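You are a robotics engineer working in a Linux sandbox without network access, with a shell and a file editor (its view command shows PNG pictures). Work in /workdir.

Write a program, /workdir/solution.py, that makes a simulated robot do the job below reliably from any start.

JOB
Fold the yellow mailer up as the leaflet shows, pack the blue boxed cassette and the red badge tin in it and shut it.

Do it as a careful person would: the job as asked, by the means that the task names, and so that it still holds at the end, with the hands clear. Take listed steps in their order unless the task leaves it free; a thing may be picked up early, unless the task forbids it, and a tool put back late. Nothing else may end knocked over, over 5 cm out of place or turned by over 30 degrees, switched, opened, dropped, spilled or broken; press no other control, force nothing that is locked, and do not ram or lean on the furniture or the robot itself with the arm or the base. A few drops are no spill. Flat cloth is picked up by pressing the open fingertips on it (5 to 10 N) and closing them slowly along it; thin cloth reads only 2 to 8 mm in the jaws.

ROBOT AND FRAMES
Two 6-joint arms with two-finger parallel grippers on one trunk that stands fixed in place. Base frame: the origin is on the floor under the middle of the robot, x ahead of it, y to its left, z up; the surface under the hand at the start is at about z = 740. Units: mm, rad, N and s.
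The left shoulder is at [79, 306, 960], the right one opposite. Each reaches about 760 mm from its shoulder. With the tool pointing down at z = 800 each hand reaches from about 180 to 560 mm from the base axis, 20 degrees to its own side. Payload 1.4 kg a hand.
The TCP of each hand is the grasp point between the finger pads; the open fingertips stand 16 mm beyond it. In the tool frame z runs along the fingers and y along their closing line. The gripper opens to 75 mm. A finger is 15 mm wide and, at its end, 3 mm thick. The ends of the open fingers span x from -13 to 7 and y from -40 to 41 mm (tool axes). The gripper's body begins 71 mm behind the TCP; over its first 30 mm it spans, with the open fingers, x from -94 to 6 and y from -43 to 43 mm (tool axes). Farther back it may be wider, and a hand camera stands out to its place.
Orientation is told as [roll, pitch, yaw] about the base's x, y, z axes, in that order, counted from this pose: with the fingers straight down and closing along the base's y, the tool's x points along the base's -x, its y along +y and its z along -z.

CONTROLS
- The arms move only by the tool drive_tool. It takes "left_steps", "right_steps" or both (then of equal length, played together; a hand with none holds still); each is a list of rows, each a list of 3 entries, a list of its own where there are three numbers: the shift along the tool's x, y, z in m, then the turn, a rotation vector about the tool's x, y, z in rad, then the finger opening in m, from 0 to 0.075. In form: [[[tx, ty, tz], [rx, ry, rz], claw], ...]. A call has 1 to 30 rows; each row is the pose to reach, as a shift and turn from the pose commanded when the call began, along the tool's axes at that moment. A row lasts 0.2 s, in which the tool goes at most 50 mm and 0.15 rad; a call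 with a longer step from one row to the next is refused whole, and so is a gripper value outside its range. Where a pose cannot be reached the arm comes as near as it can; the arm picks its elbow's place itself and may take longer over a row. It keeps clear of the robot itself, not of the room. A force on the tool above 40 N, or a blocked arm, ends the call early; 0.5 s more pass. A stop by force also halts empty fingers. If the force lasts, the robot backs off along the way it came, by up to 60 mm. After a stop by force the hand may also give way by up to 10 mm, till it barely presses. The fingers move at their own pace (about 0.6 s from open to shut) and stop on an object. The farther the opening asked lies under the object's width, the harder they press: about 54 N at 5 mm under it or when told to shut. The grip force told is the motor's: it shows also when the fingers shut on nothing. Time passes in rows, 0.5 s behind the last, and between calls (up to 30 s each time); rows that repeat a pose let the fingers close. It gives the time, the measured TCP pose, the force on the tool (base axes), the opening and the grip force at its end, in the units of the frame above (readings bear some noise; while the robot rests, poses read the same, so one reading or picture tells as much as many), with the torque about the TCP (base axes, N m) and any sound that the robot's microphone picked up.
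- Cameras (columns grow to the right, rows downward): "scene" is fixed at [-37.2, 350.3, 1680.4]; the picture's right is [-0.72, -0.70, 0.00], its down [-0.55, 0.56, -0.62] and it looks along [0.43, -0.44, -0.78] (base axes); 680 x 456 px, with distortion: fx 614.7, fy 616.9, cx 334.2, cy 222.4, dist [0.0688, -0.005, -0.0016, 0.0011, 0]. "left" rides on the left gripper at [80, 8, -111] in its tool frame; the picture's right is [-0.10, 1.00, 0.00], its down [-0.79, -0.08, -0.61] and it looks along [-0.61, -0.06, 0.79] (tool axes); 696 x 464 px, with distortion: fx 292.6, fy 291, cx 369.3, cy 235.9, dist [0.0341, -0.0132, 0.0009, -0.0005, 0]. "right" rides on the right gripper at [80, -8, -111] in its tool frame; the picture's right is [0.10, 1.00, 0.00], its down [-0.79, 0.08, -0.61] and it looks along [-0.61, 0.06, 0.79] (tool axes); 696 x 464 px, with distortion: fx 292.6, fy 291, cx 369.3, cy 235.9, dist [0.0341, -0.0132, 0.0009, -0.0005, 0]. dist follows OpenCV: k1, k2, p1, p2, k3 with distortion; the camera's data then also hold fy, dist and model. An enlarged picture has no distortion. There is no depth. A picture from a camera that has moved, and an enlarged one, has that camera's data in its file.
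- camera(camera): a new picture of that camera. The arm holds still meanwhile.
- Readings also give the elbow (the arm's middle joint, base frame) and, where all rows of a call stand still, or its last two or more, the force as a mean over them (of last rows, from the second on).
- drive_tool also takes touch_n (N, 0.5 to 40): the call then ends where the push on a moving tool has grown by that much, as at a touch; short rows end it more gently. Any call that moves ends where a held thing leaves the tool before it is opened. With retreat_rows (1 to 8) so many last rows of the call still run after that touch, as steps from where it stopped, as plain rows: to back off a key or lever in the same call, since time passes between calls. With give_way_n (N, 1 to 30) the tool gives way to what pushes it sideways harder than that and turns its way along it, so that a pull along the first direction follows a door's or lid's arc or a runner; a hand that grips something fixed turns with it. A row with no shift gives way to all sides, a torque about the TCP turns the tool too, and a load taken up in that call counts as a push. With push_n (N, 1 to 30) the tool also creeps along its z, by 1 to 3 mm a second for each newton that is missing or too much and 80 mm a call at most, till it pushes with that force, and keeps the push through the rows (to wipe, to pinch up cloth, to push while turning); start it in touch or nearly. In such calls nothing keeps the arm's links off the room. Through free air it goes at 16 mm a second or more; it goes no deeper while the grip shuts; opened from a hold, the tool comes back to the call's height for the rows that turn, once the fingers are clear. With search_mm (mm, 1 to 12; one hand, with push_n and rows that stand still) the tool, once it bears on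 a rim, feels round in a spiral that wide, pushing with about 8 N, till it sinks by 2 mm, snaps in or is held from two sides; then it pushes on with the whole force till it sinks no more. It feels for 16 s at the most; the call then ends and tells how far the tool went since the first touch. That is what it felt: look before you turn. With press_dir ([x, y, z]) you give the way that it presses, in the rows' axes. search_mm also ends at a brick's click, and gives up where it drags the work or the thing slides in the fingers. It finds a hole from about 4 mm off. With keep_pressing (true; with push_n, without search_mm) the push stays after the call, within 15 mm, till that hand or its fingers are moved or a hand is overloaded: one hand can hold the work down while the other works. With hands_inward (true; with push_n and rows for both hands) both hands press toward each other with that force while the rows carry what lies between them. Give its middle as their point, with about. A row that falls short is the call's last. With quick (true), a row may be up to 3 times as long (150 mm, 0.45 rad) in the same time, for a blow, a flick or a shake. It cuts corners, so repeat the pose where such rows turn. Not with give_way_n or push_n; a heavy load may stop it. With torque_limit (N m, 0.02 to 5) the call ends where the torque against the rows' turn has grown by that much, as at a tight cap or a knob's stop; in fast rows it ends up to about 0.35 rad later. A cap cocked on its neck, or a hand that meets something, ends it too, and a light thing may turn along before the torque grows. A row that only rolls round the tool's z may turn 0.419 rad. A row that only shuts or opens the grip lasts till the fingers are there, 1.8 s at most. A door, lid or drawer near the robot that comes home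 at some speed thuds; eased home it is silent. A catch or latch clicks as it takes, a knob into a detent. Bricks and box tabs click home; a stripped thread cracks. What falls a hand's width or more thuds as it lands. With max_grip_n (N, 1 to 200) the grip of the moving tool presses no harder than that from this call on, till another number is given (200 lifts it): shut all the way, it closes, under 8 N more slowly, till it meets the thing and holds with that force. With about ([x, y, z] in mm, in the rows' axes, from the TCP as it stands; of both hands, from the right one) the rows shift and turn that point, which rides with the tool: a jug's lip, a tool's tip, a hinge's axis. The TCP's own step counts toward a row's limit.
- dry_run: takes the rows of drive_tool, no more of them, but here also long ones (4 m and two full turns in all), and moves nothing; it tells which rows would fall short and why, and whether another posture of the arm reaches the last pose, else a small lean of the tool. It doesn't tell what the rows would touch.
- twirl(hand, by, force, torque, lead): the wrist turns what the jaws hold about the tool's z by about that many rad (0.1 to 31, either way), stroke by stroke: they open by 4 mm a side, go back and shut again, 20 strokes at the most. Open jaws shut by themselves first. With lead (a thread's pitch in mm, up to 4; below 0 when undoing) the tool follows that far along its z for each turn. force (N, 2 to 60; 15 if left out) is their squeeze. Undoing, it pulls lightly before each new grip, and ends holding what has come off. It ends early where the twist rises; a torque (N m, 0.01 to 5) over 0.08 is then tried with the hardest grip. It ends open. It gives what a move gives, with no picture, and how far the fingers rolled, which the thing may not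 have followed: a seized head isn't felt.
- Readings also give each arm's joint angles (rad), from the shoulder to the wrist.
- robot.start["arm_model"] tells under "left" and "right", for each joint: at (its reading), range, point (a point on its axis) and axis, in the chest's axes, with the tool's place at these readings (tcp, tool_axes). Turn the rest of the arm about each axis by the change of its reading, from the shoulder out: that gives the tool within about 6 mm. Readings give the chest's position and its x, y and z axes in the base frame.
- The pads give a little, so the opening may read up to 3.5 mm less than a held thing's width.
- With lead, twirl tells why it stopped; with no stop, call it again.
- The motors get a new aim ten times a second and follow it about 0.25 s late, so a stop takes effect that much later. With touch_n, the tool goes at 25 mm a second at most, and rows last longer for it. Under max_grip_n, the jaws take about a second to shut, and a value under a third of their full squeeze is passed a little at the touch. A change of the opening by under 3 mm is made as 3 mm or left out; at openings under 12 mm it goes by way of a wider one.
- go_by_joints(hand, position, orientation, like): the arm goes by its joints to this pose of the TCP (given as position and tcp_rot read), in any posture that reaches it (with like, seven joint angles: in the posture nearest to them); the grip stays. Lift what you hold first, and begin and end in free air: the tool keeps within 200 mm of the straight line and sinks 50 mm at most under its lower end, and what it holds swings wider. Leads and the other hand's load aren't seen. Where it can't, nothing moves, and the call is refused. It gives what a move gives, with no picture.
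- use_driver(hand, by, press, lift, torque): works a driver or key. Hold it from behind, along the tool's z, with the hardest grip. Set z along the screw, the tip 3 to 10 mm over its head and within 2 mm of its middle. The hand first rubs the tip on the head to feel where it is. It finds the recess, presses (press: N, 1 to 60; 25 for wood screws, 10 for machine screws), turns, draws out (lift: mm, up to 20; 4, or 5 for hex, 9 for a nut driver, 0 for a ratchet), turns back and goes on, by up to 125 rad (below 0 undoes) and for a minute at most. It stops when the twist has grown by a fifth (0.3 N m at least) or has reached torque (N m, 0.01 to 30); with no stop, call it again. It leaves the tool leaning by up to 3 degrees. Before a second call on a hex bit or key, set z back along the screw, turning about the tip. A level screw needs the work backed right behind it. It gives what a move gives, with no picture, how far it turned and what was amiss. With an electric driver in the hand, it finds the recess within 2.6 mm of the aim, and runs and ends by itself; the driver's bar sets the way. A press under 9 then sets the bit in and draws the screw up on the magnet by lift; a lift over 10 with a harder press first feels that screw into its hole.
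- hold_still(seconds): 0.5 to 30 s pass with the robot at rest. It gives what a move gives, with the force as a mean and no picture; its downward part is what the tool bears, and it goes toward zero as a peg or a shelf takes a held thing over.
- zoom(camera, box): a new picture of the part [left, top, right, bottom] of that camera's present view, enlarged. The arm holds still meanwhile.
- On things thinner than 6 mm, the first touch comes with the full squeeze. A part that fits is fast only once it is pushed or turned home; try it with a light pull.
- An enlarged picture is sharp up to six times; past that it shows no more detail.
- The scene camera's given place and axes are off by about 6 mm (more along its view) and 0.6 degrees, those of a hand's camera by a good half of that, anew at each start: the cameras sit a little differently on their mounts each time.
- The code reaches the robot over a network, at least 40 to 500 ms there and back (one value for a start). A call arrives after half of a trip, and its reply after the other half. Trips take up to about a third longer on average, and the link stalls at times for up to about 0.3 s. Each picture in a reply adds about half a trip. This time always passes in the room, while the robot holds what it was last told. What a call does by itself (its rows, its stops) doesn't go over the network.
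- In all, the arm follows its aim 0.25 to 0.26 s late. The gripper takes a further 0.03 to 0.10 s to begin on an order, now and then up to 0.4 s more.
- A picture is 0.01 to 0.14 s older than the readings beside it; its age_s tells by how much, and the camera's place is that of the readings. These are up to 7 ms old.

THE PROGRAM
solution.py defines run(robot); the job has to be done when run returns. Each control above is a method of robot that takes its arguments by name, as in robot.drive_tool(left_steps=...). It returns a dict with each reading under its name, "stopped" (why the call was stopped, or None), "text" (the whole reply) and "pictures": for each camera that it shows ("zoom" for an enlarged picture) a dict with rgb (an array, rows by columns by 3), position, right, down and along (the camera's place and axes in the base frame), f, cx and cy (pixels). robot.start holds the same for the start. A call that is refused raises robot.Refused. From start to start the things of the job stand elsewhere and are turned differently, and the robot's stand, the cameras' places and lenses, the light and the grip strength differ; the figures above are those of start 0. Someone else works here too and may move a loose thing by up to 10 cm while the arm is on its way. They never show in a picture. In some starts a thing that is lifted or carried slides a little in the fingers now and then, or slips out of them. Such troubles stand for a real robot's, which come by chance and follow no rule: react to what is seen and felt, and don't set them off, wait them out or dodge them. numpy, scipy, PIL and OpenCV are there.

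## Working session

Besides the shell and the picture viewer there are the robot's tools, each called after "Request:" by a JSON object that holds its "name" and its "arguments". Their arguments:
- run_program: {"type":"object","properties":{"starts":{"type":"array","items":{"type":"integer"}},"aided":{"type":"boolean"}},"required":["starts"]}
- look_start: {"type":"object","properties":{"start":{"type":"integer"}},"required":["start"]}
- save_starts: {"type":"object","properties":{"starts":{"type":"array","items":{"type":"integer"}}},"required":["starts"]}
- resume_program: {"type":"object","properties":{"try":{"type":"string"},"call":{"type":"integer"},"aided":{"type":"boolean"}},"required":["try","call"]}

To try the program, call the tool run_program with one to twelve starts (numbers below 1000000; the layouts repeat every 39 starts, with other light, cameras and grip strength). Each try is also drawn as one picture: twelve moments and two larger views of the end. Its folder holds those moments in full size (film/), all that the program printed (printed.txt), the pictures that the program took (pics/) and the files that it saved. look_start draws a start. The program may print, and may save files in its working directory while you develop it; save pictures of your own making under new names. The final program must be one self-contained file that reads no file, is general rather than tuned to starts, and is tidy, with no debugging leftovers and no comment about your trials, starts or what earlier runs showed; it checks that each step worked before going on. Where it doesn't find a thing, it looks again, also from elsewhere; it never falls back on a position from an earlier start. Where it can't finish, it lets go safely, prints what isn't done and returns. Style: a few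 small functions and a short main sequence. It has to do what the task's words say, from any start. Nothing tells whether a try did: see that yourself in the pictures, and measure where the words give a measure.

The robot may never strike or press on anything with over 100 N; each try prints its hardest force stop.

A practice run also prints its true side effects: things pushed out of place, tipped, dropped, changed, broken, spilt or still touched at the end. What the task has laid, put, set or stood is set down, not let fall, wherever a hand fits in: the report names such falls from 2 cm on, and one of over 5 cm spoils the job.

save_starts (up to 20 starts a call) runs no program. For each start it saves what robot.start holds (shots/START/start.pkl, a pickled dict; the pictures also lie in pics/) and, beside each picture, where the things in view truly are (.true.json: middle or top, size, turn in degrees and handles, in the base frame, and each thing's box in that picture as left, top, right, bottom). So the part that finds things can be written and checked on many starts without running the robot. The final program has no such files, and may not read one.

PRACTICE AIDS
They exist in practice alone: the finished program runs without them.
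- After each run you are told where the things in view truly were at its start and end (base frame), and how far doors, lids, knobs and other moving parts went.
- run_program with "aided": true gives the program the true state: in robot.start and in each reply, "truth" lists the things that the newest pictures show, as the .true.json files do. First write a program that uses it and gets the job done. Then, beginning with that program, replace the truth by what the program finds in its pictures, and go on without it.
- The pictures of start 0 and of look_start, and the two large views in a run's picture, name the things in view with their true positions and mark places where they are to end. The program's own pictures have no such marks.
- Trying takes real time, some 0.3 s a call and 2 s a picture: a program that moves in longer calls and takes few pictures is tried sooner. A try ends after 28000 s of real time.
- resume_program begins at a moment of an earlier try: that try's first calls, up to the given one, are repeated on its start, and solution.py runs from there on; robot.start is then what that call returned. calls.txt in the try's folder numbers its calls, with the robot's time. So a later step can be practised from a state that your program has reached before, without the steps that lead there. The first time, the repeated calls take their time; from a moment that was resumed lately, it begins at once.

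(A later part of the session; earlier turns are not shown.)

```bash
cd /workdir && ls && wc -l dev/*.py && cat dev/a_geom.py
```

```text
build.sh
dev
montage.py
pics
runs
shots
solution.py
start0
  208 dev/a_geom.py
  292 dev/b_vision.py
   20 dev/base0.py
  155 dev/c_rig.py
  429 dev/d_fold.py
  186 dev/dbg.py
   16 dev/e_pack.py
   64 dev/flat.py
   28 dev/kin.py
   74 dev/mock.py
   38 dev/off.py
    7 dev/rect.py
   39 dev/x1.py
   48 dev/x2.py
   18 dev/x3.py
   18 dev/x4.py
   10 dev/x5.py
   28 dev/x_common.py
 1678 total
import cv2
import numpy as np
from scipy.ndimage import map_coordinates
from scipy.spatial.transform import Rotation

X, Y, Z = np.eye(3)
TABLE = 740.0
HALF_CARD = 1.4


class Failed(Exception):
    """A step could not be done."""


# ---------------------------------------------------------------- frames (4 x 4; mm, degrees)

def unit(v):
    return np.asarray(v, float) / np.linalg.norm(v)


def frame(rot=None, pos=(0, 0, 0)):
    t = np.eye(4)
    t[:3, :3] = np.eye(3) if rot is None else rot
    t[:3, 3] = pos
    return t


def shift(x=0, y=0, z=0):
    return frame(pos=(x, y, z))


def turn(axis, angle, about=(0, 0, 0)):
    rot = cv2.Rodrigues(np.asarray(axis, float) * np.radians(angle))[0]
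    return frame(rot, about - rot @ about)


def twist(v):
    """The small move given by a shift (mm) and a rotation vector (degrees)."""
    return frame(cv2.Rodrigues(np.radians(v[3:]))[0], v[:3])


def inv(t):
    return frame(t[:3, :3].T, -t[:3, :3].T @ t[:3, 3])


def carry(t, points):
    return np.asarray(points, float) @ t[:3, :3].T + t[:3, 3]


def rotvec(t):
    return Rotation.from_matrix(t[:3, :3]).as_rotvec(degrees=True)


def apart(a, b):
    """Distance and angle between two frames."""
    return np.linalg.norm(a[:3, 3] - b[:3, 3]), np.linalg.norm(rotvec(inv(a) @ b))


def between(a, b, part):
    d = inv(a) @ b
    return a @ twist(np.r_[d[:3, 3], rotvec(d)] * part)


# ---------------------------------------------------------------- the mailer's die cut

def mirrored(half):
    return half + [(-x, y) for x, y in half[::-1] if x]


def die_cut():
    """Panel name -> parent, point on its crease, the crease's axis, outline in the flat blank.

    The blank's x runs along the box to its right, y toward the lid. Outlines run anticlockwise.
    """
    notch = [(11, -115.5), (10, -111), (7.7, -107.6), (4.4, -105.3), (0, -104.4)][::-1]
    panels = {
        'base': (None, (0, 0), X, mirrored([(83.2, -54), (83.2, 54)])),
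        'front': ('base', (0, -54), -X, mirrored(notch + [(80, -115.5), (80, -54)])),
        'back': ('base', (0, 54), X, mirrored([(80, 54), (80, 114.8)])),
        'lid': ('back', (0, 114.8), X, mirrored([(72, 114.8), (72, 219.5)])),
        'tuck': ('lid', (0, 219.5), X, mirrored([(68, 219.5), (68, 250), (66.5, 260.2), (62, 268),
                                                 (56.4, 272), (50, 274.5), (42, 275.2)]))}
    ear = [(80, 58), (126.3, 58), (130, 62), (130, 97.8), (105, 112), (80, 113.3)]
    wing = [(72, 117.5), (81, 119), (88.6, 122), (98, 128.2), (109.2, 139.6), (121.5, 156.8),
            (124.6, 162.3), (124.5, 195), (72, 213.4)]
    sides = {'front ear': ('front', 80, [(x, -y) for x, y in ear[::-1]]),
             'back ear': ('back', 80, ear),
             'wing': ('lid', 72, wing),
             'outer': ('base', 83.2, [(83.2, -55.6), (144.4, -55.6), (144.4, 55.6), (83.2, 55.6)]),
             'top': ('outer', 144.4, [(144.4, -52), (151, -52), (151, 52), (144.4, 52)]),
             'inner': ('top', 151, [(151, -51.8), (210.5, -48.6), (210.5, 48.6), (151, 51.8)])}
    for s in (1, -1):
        for name, (parent, x, outline) in sides.items():
            panels[name, s] = ((parent, s) if parent in sides else parent, (s * x, 0), -s * Y,
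                               [(s * u, v) for u, v in outline[::s]])
    return {name: (parent, np.array([*point, 0.0]), axis, np.array(outline, float))
            for name, (parent, point, axis, outline) in panels.items()}


PANELS = die_cut()
NAMES = list(PANELS)
SLOTS = [np.array([(x - 2.7, y - 11.6), (x - 2.7, y + 11.6), (x + 2.7, y + 11.6), (x + 2.7, y - 11.6)])
         for x in (-77, 77) for y in (-28.5, 28.5)]


def panel_map():
    """Which panel lies where in the flat blank: 2 cells a millimetre, -1 for none."""
    cells = np.full((1200, 1200), -1, np.int16)
    for k, (*_, outline) in enumerate(PANELS.values()):
        cv2.fillPoly(cells, [np.round(outline * 2 + 600).astype(np.int32)], k)
    return cells


PANEL_MAP = panel_map()


def panel_at(points):
    cell = np.clip(np.nan_to_num(points[..., :2]) * 2 + 600.5, 0, 1199).astype(int)
    return PANEL_MAP[cell[..., 1], cell[..., 0]]


CARD_POINTS = np.array([(x, y, 0.0) for x in range(-203, 210, 14) for y in range(-108, 275, 14)])
CARD_POINTS = CARD_POINTS[panel_at(CARD_POINTS) >= 0]


def edge_samples():
    """Points along the panels' edges, their outward normals, their panels, and the panels beyond."""
    found = []
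    outlines = [(k, p[3]) for k, p in enumerate(PANELS.values())] + [(0, slot) for slot in SLOTS]
    for k, outline in outlines:
        for a, b in zip(outline, np.roll(outline, -1, 0)):
            count = int(np.linalg.norm(b - a) / 5 + 0.3)
            normal = unit([b[1] - a[1], a[0] - b[0], 0])
            found += [(np.r_[a + (b - a) * (i + 0.5) / count, 0], normal, k) for i in range(count)]
    points, normals, owner = map(np.array, zip(*found))
    beyond = panel_at(points + normals)
    return points, normals, owner, np.where(beyond == owner, -1, beyond)


EDGE_POINTS, EDGE_NORMALS, EDGE_OWNER, EDGE_BEYOND = edge_samples()


def folded(base, angles):
    """Each panel's frame, which takes points of the flat blank to where they are now."""
    frames = {'base': base}
    for name, angle in zip(NAMES[1:], angles):
        parent, point, axis, _ = PANELS[name]
        frames[name] = frames[parent] @ turn(axis, angle, point)
    return frames


# ---------------------------------------------------------------- arms

TOOL_DOWN = np.diag([-1.0, 1.0, -1.0])
JOINTS = [0, 1, 3, 4, 5, 6]
TIP = 15.5


def read_pose(reply, hand):
    rot = Rotation.from_euler('xyz', reply[hand + '_tcp_rot']).as_matrix() @ TOOL_DOWN
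    return frame(rot, reply[hand + '_position'])


def hand_hulls(gap):
    """Convex pieces of a hand in its tool frame: two fingers, the body, the wrist, the camera."""
    def block(xs, ys, zs):
        return np.array([(x, y, z) for x in xs for y in ys for z in zs], float)
    finger = np.array([(7, 0, 16), (7, 3, 16), (-4, 0, 16), (-4, 3, 16), (7, 0, -71), (7, 25, -71),
                       (7, 25, -58), (-78, 0, -58), (-78, 25, -58), (-95, 0, -71), (-95, 25, -71)], float)
    return [(finger + (0, gap / 2, 0)) * (1, s, 1) for s in (1, -1)] + [
        block((-95, 7), (-45, 45), (-101, -61)), block((-76, -12), (-32, 32), (-260, -101)),
        block((62, 102), (-24, 24), (-135, -95)), block((-12, 70), (-12, 12), (-135, -112))]


class Chain:
    """One arm's kinematics; angles in degrees."""

    def __init__(self, model, chest):
        self.zero = np.degrees(model['at'])[JOINTS]
        self.limits = np.degrees(model['range'])[JOINTS].T
        self.points = np.array(model['point'])[JOINTS] + chest
        self.axes = np.array([unit(model['axis'][j]) for j in JOINTS])
        rot = Rotation.from_matrix(np.transpose(model['tool_axes'])).as_matrix()
        self.tool = frame(rot, np.add(model['tcp'], chest))

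    def links(self, q):
        frames = [np.eye(4)]
        for axis, angle, point in zip(self.axes, q - self.zero, self.points):
            frames.append(frames[-1] @ turn(axis, angle, point))
        return frames[1:]

    def pose(self, q):
        return self.links(q)[-1] @ self.tool

    def solve(self, goal, q):
        """Joint angles that reach a pose, sought from q on, and by how much they miss it."""
        for _ in range(40):
            links = self.links(q)
            now = links[-1] @ self.tool
            error = np.r_[(goal[:3, 3] - now[:3, 3]) / 4, rotvec(goal @ inv(now))]
            if abs(error).max() < 0.005:
                break
            axes = np.array([t[:3, :3] @ a for t, a in zip(links, self.axes)])
            arms = now[:3, 3] - np.array([carry(t, p) for t, p in zip(links, self.points)])
            jac = np.hstack([np.radians(np.cross(axes, arms)) / 4, axes]).T
            step = np.linalg.solve(jac.T @ jac + 1e-3 * np.eye(6), jac.T @ error)
            q = np.clip(q + step * min(1, 25 / abs(step).max()), *self.limits)
        return q, abs(error).max()
```

```bash
cd /workdir && cat dev/c_rig.py && cat dev/e_pack.py dev/dbg.py dev/x_common.py dev/x5.py dev/x4.py
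```

```text
# ---------------------------------------------------------------- moving and looking

HANDS = ('left', 'right')
SIDE = {'left': 1, 'right': -1}
OTHER = {'left': 'right', 'right': 'left'}


def pose_at(spot, hand, point, lean=0, pitch=0, yaw=0, finger=0):
    """The tool pose with the fingertips at a point (ahead, to the hand's own side, up) from spot.

    The hand leans to its own side, pitches toward its camera and yaws inward. With finger, the point
    is not between the tips but so far toward the outer one.
    """
    s = SIDE[hand]
    return (spot @ shift(point[0], s * point[1], point[2]) @ turn(Z, -s * yaw) @ turn(X, -s * lean)
            @ turn(Y, -pitch) @ frame(TOOL_DOWN) @ shift(-1.5, -s * finger, -TIP))


class Rig:
    """The robot, driven in true poses."""

    def __init__(self, robot):
        self.robot, self.world = robot, World(robot.start)
        self.note(robot.start)
        self.command = dict(self.joints)
        self.opening = {h: 75.0 for h in HANDS}
        self.carrying = False

    def note(self, reply):
        self.reply = reply
        self.gaps = {h: reply[h + '_finger_gap'] for h in HANDS}
        self.joints = {h: chain.solve(read_pose(reply, h), np.degrees(reply[h + '_joint angles'])[JOINTS])[0]
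                       for h, chain in self.world.chains.items()}

    def pose(self, hand):
        return self.world.tool(hand, self.joints[hand])

    def tip(self, hand):
        return carry(self.pose(hand), (1.5, 0, TIP))

    def aim(self, hand):
        return self.world.tool(hand, self.command[hand])

    def readings_for(self, hand, pose, near):
        """The joint readings at which the tool truly has this pose."""
        offsets = self.world.x[self.world.OFFSETS[hand]]
        q, miss = self.world.chains[hand].solve(pose, near + offsets)
        if miss > 1:
            raise Failed(f'the {hand} hand cannot reach {np.round(pose[:3, 3])}')
        return q - offsets

    def play(self, tracks, **options):
        """Plays rows of (joint readings, opening) for one hand or both. Tells why it stopped, if it did."""
        chains = self.world.chains
        while len(next(iter(tracks.values()))):
            leap = np.array([apart(chains[h].pose(self.command[h]), chains[h].pose(t[0][0])) for h, t in tracks.items()])
            count, steps = int((leap / (45, 8)).max()), {}
            tracks = {h: [(q, t[0][1]) for q in np.linspace(self.command[h], t[0][0], count + 2)[1:-1]] + t
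                      for h, t in tracks.items()}
            for hand, track in tracks.items():
                moves = [inv(chains[hand].pose(self.command[hand])) @ chains[hand].pose(q) for q, _ in track[:30]]
                steps[hand + '_steps'] = [[(t[:3, 3] / 1000).tolist(), np.radians(rotvec(t)).tolist(), gap / 1000]
                                          for t, (_, gap) in zip(moves, track)]
                self.command[hand], self.opening[hand] = track[:30][-1]
            self.note(self.robot.drive_tool(**steps, **options))
            stopped, done = self.reply['stopped'], 30
            short = [h for h in tracks if f'{h} hand out of reach' in self.reply['text']]
            self.command.update({h: self.joints[h] for h in (tracks if stopped else short)})
            if stopped and 'held thing' in stopped and not self.carrying:
                done = 1 + np.argmin(sum(abs(np.array([q for q, _ in t[:30]]) - self.joints[h]).sum(1) for h, t in tracks.items()))
            elif stopped and 'touch_n' not in options:
                raise Failed(stopped)
            elif stopped or short:
                return stopped or 'out of reach'
            tracks = {h: t[done:] for h, t in tracks.items()}
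        return None

    def move(self, speed=25, rest=0, left=None, right=None, **options):
        """Straight moves through waypoints, each a pose or (pose, opening); speed is in mm a row."""
        routes = {h: r if isinstance(r, list) else [r] for h, r in zip(HANDS, (left, right)) if r is not None}
        now = {h: (self.aim(h), self.opening[h]) for h in routes}
        tracks = {h: [] for h in routes}
        for k in range(max(map(len, routes.values()))):
            goals = {h: r[min(k, len(r) - 1)] for h, r in routes.items()}
            goals = {h: g if isinstance(g, tuple) else (g, now[h][1]) for h, g in goals.items()}
            spans = np.array([apart(now[h][0], goals[h][0]) for h in routes])
            count = int(np.ceil(max(spans[:, 0].max() / speed, spans[:, 1].max() / min(7, 0.6 * speed), 0.01)))
            for h, track in tracks.items():
                (a, gap_a), (b, gap_b) = now[h], goals[h]
                for part in np.arange(1, count + 1) / count:
                    q = self.readings_for(h, between(a, b, part), track[-1][0] if track else self.command[h])
                    track.append((q, gap_a + (gap_b - gap_a) * part))
            now = goals
        return self.play({h: t + t[-1:] * rest for h, t in tracks.items()}, **options)

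    def swing(self, left=None, right=None):
        """Goes through free air, joint by joint, to a pose or (pose, opening)."""
        goals = {h: g if isinstance(g, tuple) else (g, self.opening[h])
                 for h, g in zip(HANDS, (left, right)) if g is not None}
        ends = {h: self.readings_for(h, g[0], self.world.chains[h].zero) for h, g in goals.items()}
        count = 2
        for h, end in ends.items():
            poses = [self.world.chains[h].pose(q) for q in np.linspace(self.command[h], end, 11)]
            count = max(count, int(np.ceil(10 * (np.array([apart(*p) for p in zip(poses, poses[1:])]) / (42, 7.5)).max())))
        self.play({h: [(q, goals[h][1]) for q in np.linspace(self.command[h], end, count + 1)[1:]]
                   for h, end in ends.items()}, **({} if self.carrying else {'max_grip_n': 200}))
        for h in ends:
            distance, angle = apart(self.pose(h), self.aim(h))
            if distance > 12 or angle > 5:
                self.command[h] = self.joints[h]

    def settle(self, hand, pose, within=2, gain=0.5):
        """Creeps on till the tool is at the pose. In free air it overshoots; against a load the gain may be 1."""
        for _ in range(3):
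            error = pose[:3, 3] - self.pose(hand)[:3, 3]
            if np.linalg.norm(error) < within:
                break
            self.move(rest=1, **{hand: shift(*np.clip(gain * error, -12, 12)) @ self.aim(hand)})

    def press(self, hand, force, route=None, rest=7, **options):
        """Presses straight down, on the spot or along a route."""
        self.move(rest=rest, push_n=force, press_dir=(-self.aim(hand)[2, :3]).tolist(),
                  **{hand: self.aim(hand) if route is None else route}, **options)

    def wait(self, seconds):
        for part in np.diff([*range(0, seconds, 30), seconds]):
            self.note(self.robot.hold_still(seconds=int(part)))

    def rebase(self, hand):
        """Pressing shifts the commanded pose by an unknown amount; this sets it anew, in free air."""
        pose = self.world.chains[hand].pose(self.joints[hand])
        self.command[hand] = self.joints[hand]
        angles = Rotation.from_matrix(pose[:3, :3] @ TOOL_DOWN).as_euler('xyz')
        self.note(self.robot.go_by_joints(hand=hand, position=pose[:3, 3].tolist(), orientation=angles.tolist()))

    def spot(self):
        """The mailer's frame, turned by quarter turns so that its x points away from the robot."""
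        return self.world.box() @ turn(Z, -90 * np.round(self.world.x[2] / 90))

    def view(self, camera):
        """A new picture; the scene camera's is enlarged about the mailer."""
        if camera == 'scene':
            whole = View(camera, self.robot.start['pictures'][camera], self.joints, self.gaps)
            corners = [carry(t, np.c_[PANELS[n][3], 0 * PANELS[n][3][:, 0]]) for n, t in self.world.panels().items()]
            pixels = whole.project(self.world.camera(whole), np.concatenate(corners))
            box = np.r_[np.maximum(pixels.min(0) - 25, 0), np.minimum(pixels.max(0) + 25, whole.size)]
            picture = self.robot.zoom(camera=camera, box=box.astype(int).tolist())['pictures']['zoom']
        else:
            picture = self.robot.camera(camera=camera)['pictures'][camera]
        return View(camera, picture, self.joints, self.gaps)

    def look(self, *cameras):
        return self.world.locate([self.view(c) for c in cameras])


# ---------------------------------------------------------------- tin and cassette

def park_tin(rig, tin, beyond):
    """Moves the tin to the right where it takes up room that the folding needs."""
    if tin[1] < beyond + 10:
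        return
    start, end = (pose_at(shift(x, y, TABLE), 'right', (0, 0, 4)) for x, y in (tin[:2], (tin[0], beyond)))
    come_down(rig, 'right', shift(z=25) @ start, 75, 40)
    lag = rig.aim('right') @ inv(shift(z=33) @ start)
    rig.move(speed=12, rest=1, right=lag @ start)
    rig.move(rest=7, max_grip_n=20, right=(lag @ start, 40))
    rig.move(speed=15, rest=1, right=[shift(z=10) @ lag @ start, shift(z=10) @ lag @ end, lag @ end])
    rig.move(rest=3, right=(lag @ end, 75))
    rig.move(right=shift(z=80) @ end)


def overlay(world, view, scale=1):
    im = np.clip(view.rgb, 0, 255)
    im = (255 * (im / 255) ** 0.8).astype(np.uint8)
    if scale != 1: im = cv2.resize(im, None, fx=scale, fy=scale, interpolation=cv2.INTER_CUBIC)
    mask = world.hand_mask(view)
    _, _, pixels, across = world.edges(view, mask, world.x, world.camera(view))
    if len(pixels):
        off, hit = find_edges(view, pixels, across, np.full(len(pixels), 3.0))
        for p, o, h in zip(pixels, off, hit):
            cv2.circle(im, tuple(np.round((p + .5) * scale - .5).astype(int)), 1, (0, 0, 255) if h and abs(o) < 1.8 else (255, 0, 0), -1)
    cs, _ = cv2.findContours(mask, cv2.RETR_LIST, cv2.CHAIN_APPROX_SIMPLE)
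    cv2.drawContours(im, [(c * scale).astype(np.int32) for c in cs], -1, (0, 160, 0), 1)
    return im[..., ::-1]


import pickle, copy
np.set_printoptions(suppress=True, precision=1, linewidth=220)
TRUTH = {}


def short(n):
    return n if isinstance(n, str) else n[0] + ('R' if n[1] > 0 else 'L')


class Spy:
    """Wraps the robot in development: numbers calls, keeps the truth."""
    def __init__(self, robot):
        self._r = robot; self.start = robot.start; self.n = 0; self.Refused = robot.Refused; self.keep(robot.start)
    def keep(self, r):
        if r.get('pictures') or self.n == 0:
            self.fresh = {t['name'].replace('yellow mailer ', ''): t for t in r.get('truth', [])}
            TRUTH.update(self.fresh)
    def __getattr__(self, name):
        def call(**kw):
            if RIG: record(RIG[0], self.n)
            self.n += 1
            r = getattr(self._r, name)(**kw)
            self.keep(r)
            odd = [l for l in r['text'].split('\n') if not l.startswith(('t:', 'left_', 'right_', 'chest', 'left joints', 'right joints', 'taken', 'stop')) and 'f, cx and cy' not in l]
            if odd or r['stopped']: print(f'   [{self.n}] {name}:', r['stopped'], '|', ' / '.join(odd)[:300])
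            return r
        return call


def state(rig, tag=''):
    W = rig.world; s = f'[{rig.robot.n}] {tag}'
    for h in HANDS:
        B = inv(W.box())
        s += f' | {h[0]} tip {carry(B @ rig.pose(h), (1.5, 0, TIP))} aim {carry(B @ rig.aim(h), (1.5, 0, TIP))} dr {apart(rig.pose(h), rig.aim(h))[1]:.1f} F {B[:3,:3] @ rig.reply[h + "_ft_force"]} g {rig.gaps[h]}'
    print(s)


def truth(rig, tag=''):
    f = rig.robot.fresh
    print(f'[{rig.robot.n}] {tag} TRUTH', {k: t['now'] for k, t in f.items() if 'now' in t and abs(t['now']) > 0.5}, [(t['centre'], t['yaw'], t['tilt']) for k, t in f.items() if k == 'yellow mailer'])


def snap(rig, tag, cams=('scene',)):
    vs = [rig.view(c) for c in cams]
    truth(rig, tag)
    return vs


def save_state(rig, name):
    pickle.dump(({k: v for k, v in rig.world.__dict__.items() if k != 'chains'}, rig.command, rig.opening, rig.robot.n), open(name, 'wb'))


import builtins
_LOG = open('log.txt', 'a') if __name__ != '__main__' else None
def print(*a, **k):
    builtins.print(*a, **k, file=_LOG, flush=True)

_view_init, _fit = View.__init__, World.fit
def _vi(self, camera, picture, joints, gaps):
    _view_init(self, camera, picture, joints, gaps); self.args = (camera, picture, joints, gaps)
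View.__init__ = _vi
FITS = [0]
def _f(self, views, *a, **k):
    before = copy.deepcopy(self)
    out = _fit(self, views, *a, **k)
    if _LOG:
        FITS[0] += 1
        pickle.dump((before.__dict__ | {'chains': None}, [v.args for v in views], self.x, dict(TRUTH)), open(f'fit{FITS[0]:03d}.pkl', 'wb'))
        ims = [cv2.copyMakeBorder(i := overlay(self, v), 0, max(0, 464 - i.shape[0]), 0, 0, 0)[:464] for v in views]
        cv2.imwrite(f'fit{FITS[0]:03d}.jpg', np.hstack(ims))
    return out
World.fit = _f


_play = Rig.play
MOVES = []
def _p(self, tracks, **o):
    out = _play(self, tracks, **o)
    if _LOG:
        with open('moves.pkl', 'ab') as f:
            pickle.dump(dict(n=self.robot.n, out=out, opts=o, command=dict(self.command), joints=dict(self.joints), raw={k: v for k, v in self.reply.items() if k not in ('pictures', 'truth')}, moved=list(tracks)), f)
    return out
Rig.play = _p


RIG = []
def record(rig, n):
    with open('states.pkl', 'ab') as f:
        pickle.dump((n, {k: v for k, v in rig.world.__dict__.items() if k != 'chains'}, {k: v for k, v in rig.__dict__.items() if k not in ('robot', 'world', 'reply')}), f)


def begin(robot):
    spy = Spy(robot)
    pickle.dump(robot.start, open('start.pkl', 'wb'))
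    rig = Rig(spy); RIG.append(rig)
    return rig


def states_of(run):
    out = {}
    with open(f'/workdir/runs/{run}/states.pkl', 'rb') as f:
        while True:
            try: n, w, r = pickle.load(f)
            except EOFError: return out
            out[n] = w, r


def resumed(robot, *cands):
    q = np.concatenate([np.degrees(robot.start[h + '_joint angles'])[JOINTS] for h in HANDS])
    def d(c):
        j = states_of(c[0])[c[1]][1]['joints']
        return abs(np.concatenate([j[h] for h in HANDS]) - q).sum()
    c = min(cands, key=d)
    print('resumed', c, d(c))
    return restore(robot, *c[:2]), c


def restore(robot, run, call):
    import shutil
    start = pickle.load(open(f'/workdir/runs/{run}/start.pkl', 'rb'))
    pickle.dump(start, open('start.pkl', 'wb'))
    spy = Spy(robot); now = spy.start; spy.start = start; spy.n = call
    rig = Rig(spy)
    ss = states_of(run); w, r = ss[call]
    rig.world.__dict__.update(w); rig.__dict__.update(r); rig.reply = now
    if call - 1 in ss and not now['stopped']:
        rig.command, rig.opening = ss[call - 1][1]['command'], ss[call - 1][1]['opening']
    RIG.append(rig)
    return rig


TNAME = {'front': 'front wall', 'back': 'back wall', 'lid': 'lid', 'tuck': 'tuck flap'}
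for _s, _w in ((1, 'right'), (-1, 'left')):
    TNAME.update({('front ear', _s): _w + ' front ear', ('back ear', _s): _w + ' back ear', ('wing', _s): _w + ' lid wing',
                  ('outer', _s): _w + ' outer wall', ('top', _s): _w + ' wall top', ('inner', _s): _w + ' inner wall'})
OVERRIDE = [True]
_look = Rig.look
def _l(self, *cams, **kw):
    seen = {}
    views = []
    for c in cams:
        views.append(self.view(c)); seen.update(self.robot.fresh)
    W = self.world
    out = W.locate(views, **kw)
    s = f'[{self.robot.n}] fit{FITS[0]} {"".join(c[0] for c in cams)} found {np.sum(list(out.values()), 0) if out else 0} box {W.x[:3]}'
    m = seen.get('yellow mailer')
    if m:
        e = W.x[:3] - (*m['centre'][:2], m['yaw']); e[2] = (e[2] + 180) % 360 - 180
        s += f' err {e} tilt {m["tilt"]}'
        if OVERRIDE[0] and (abs(e) > (14, 14, 5)).any():
            W.x[:3] -= e; s += ' OVERRIDE'
    for n in NAMES[1:]:
        t = seen.get(TNAME[n])
        if t and (abs(t['now']) > 1.5 or abs(W.angle(n)) > 1.5):
            s += f' {short(n)} {W.angle(n):.0f}/{t["now"]:.0f}'
            if OVERRIDE[0] and abs(W.angle(n) - t['now']) > 4:
                W.expect(n, t['now'], 1); s += '!'
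    print(s)
    return out
Rig.look = _l


def watch(rig, tag, hand, cam=None):
    B = inv(rig.spot()); g = rig.gaps[hand] / 2
    rig.robot.camera(camera=cam or hand)
    f = rig.robot.fresh
    print(f'[{rig.robot.n}]', tag, hand[0], 'tips', carry(B @ rig.pose(hand), [(1.5, -g, TIP), (1.5, g, TIP)]).ravel().round(), 'aim-pose', (carry(B @ rig.aim(hand), (0, 0, TIP)) - carry(B @ rig.pose(hand), (0, 0, TIP))).round(),
          'F', np.round(rig.reply[hand + '_ft_force']), 'gap', rig.gaps[hand], ' '.join(f'{short(n)}={f[TNAME[n]]["now"]:.0f}' for n in NAMES[1:] if TNAME[n] in f and abs(f[TNAME[n]]['now']) > 1.5),
          [(t['centre'], t['yaw'], t['tilt']) for k, t in f.items() if k == 'yellow mailer'])


def calibrate_aided(rig):
    W = rig.world
    m = TRUTH['yellow mailer']; W.x[:3] = *m['centre'][:2], m['yaw']
    c = np.r_[W.x[:2], TABLE]
    for lean, yaw, out, up in ((0, 10, 130, 130), (25, 70, 140, 90), (-5, 0, 130, 60)):
        goals = {h: shift(*c + (-20, s * out, up)) @ turn(X, -s * lean) @ turn(Z, -s * yaw) @ frame(TOOL_DOWN) for h, s in SIDE.items()}
        rig.swing(**goals)
        vs = [rig.view(h) for h in HANDS]
        print([W.fit_fingertips(v) for v in vs], np.sum(list(W.fit(vs).values()), 0), W.x[:3])
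    print(W.x[19:31], W.x[31:43])


def press(rig, hand, pose, depth=8):
    rig.move(**{hand: shift(z=12) @ pose})
    rig.settle(hand, shift(z=12) @ pose)
    rig.move(speed=6, rest=1, **{hand: shift(z=-12 - depth) @ rig.aim(hand)})


def lean_dir(x=0, y=0):
    return unit((np.tan(np.radians(x)), np.tan(np.radians(y)), -1))


def st(rig, hand, tag):
    B = inv(rig.world.box()); g = rig.gaps[hand] / 2
    print(f'[{rig.robot.n}]', tag, 'tips', carry(B @ rig.pose(hand), [(1.5, -g, TIP), (1.5, g, TIP)]).ravel(), 'aim-pose', carry(B @ rig.aim(hand), (0, 0, TIP)) - carry(B @ rig.pose(hand), (0, 0, TIP)),
          'rot', rotvec(B @ rig.aim(hand) @ inv(B @ rig.pose(hand))), 'F', B[:3, :3] @ rig.reply[hand + '_ft_force'], 'gap', rig.gaps[hand], rig.reply[hand + '_grasp_force'])


def run(robot):
    rig, c = resumed(robot, ('037_start1', 304)); W = rig.world
    try:
        roll_sides(rig)
        survey(rig, *HANDS)
    except Failed as e:
        print('FAILED', e)
    rig.robot.hold_still(seconds=0.5)


def run(robot):
    rig = begin(robot); W = rig.world
    try:
        calibrate_aided(rig)
        tin, stand = TRUTH['red badge tin']['centre'], TRUTH['blue boxed cassette']['centre']
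        ahead = max(375, min(W.x[0], tin[0]) - 25)
        middle, last = min(-110, stand[1] - 375), min(-55, stand[1] - 405)
        stand_back(rig, *HANDS)
        rig.swing(right=pose_at(shift(*tin), 'right', (0, 0, 100))); rig.robot.camera(camera='right')
        park_tin(rig, TRUTH['red badge tin']['centre'], min(middle - 300, last - 280))
        prepare(rig, ahead, stand[1])
        raise_walls(rig)
        turn_box(rig, lying(ahead, last, -90))
    except Failed as e:
        print('FAILED', e)
    rig.robot.hold_still(seconds=0.5)
```

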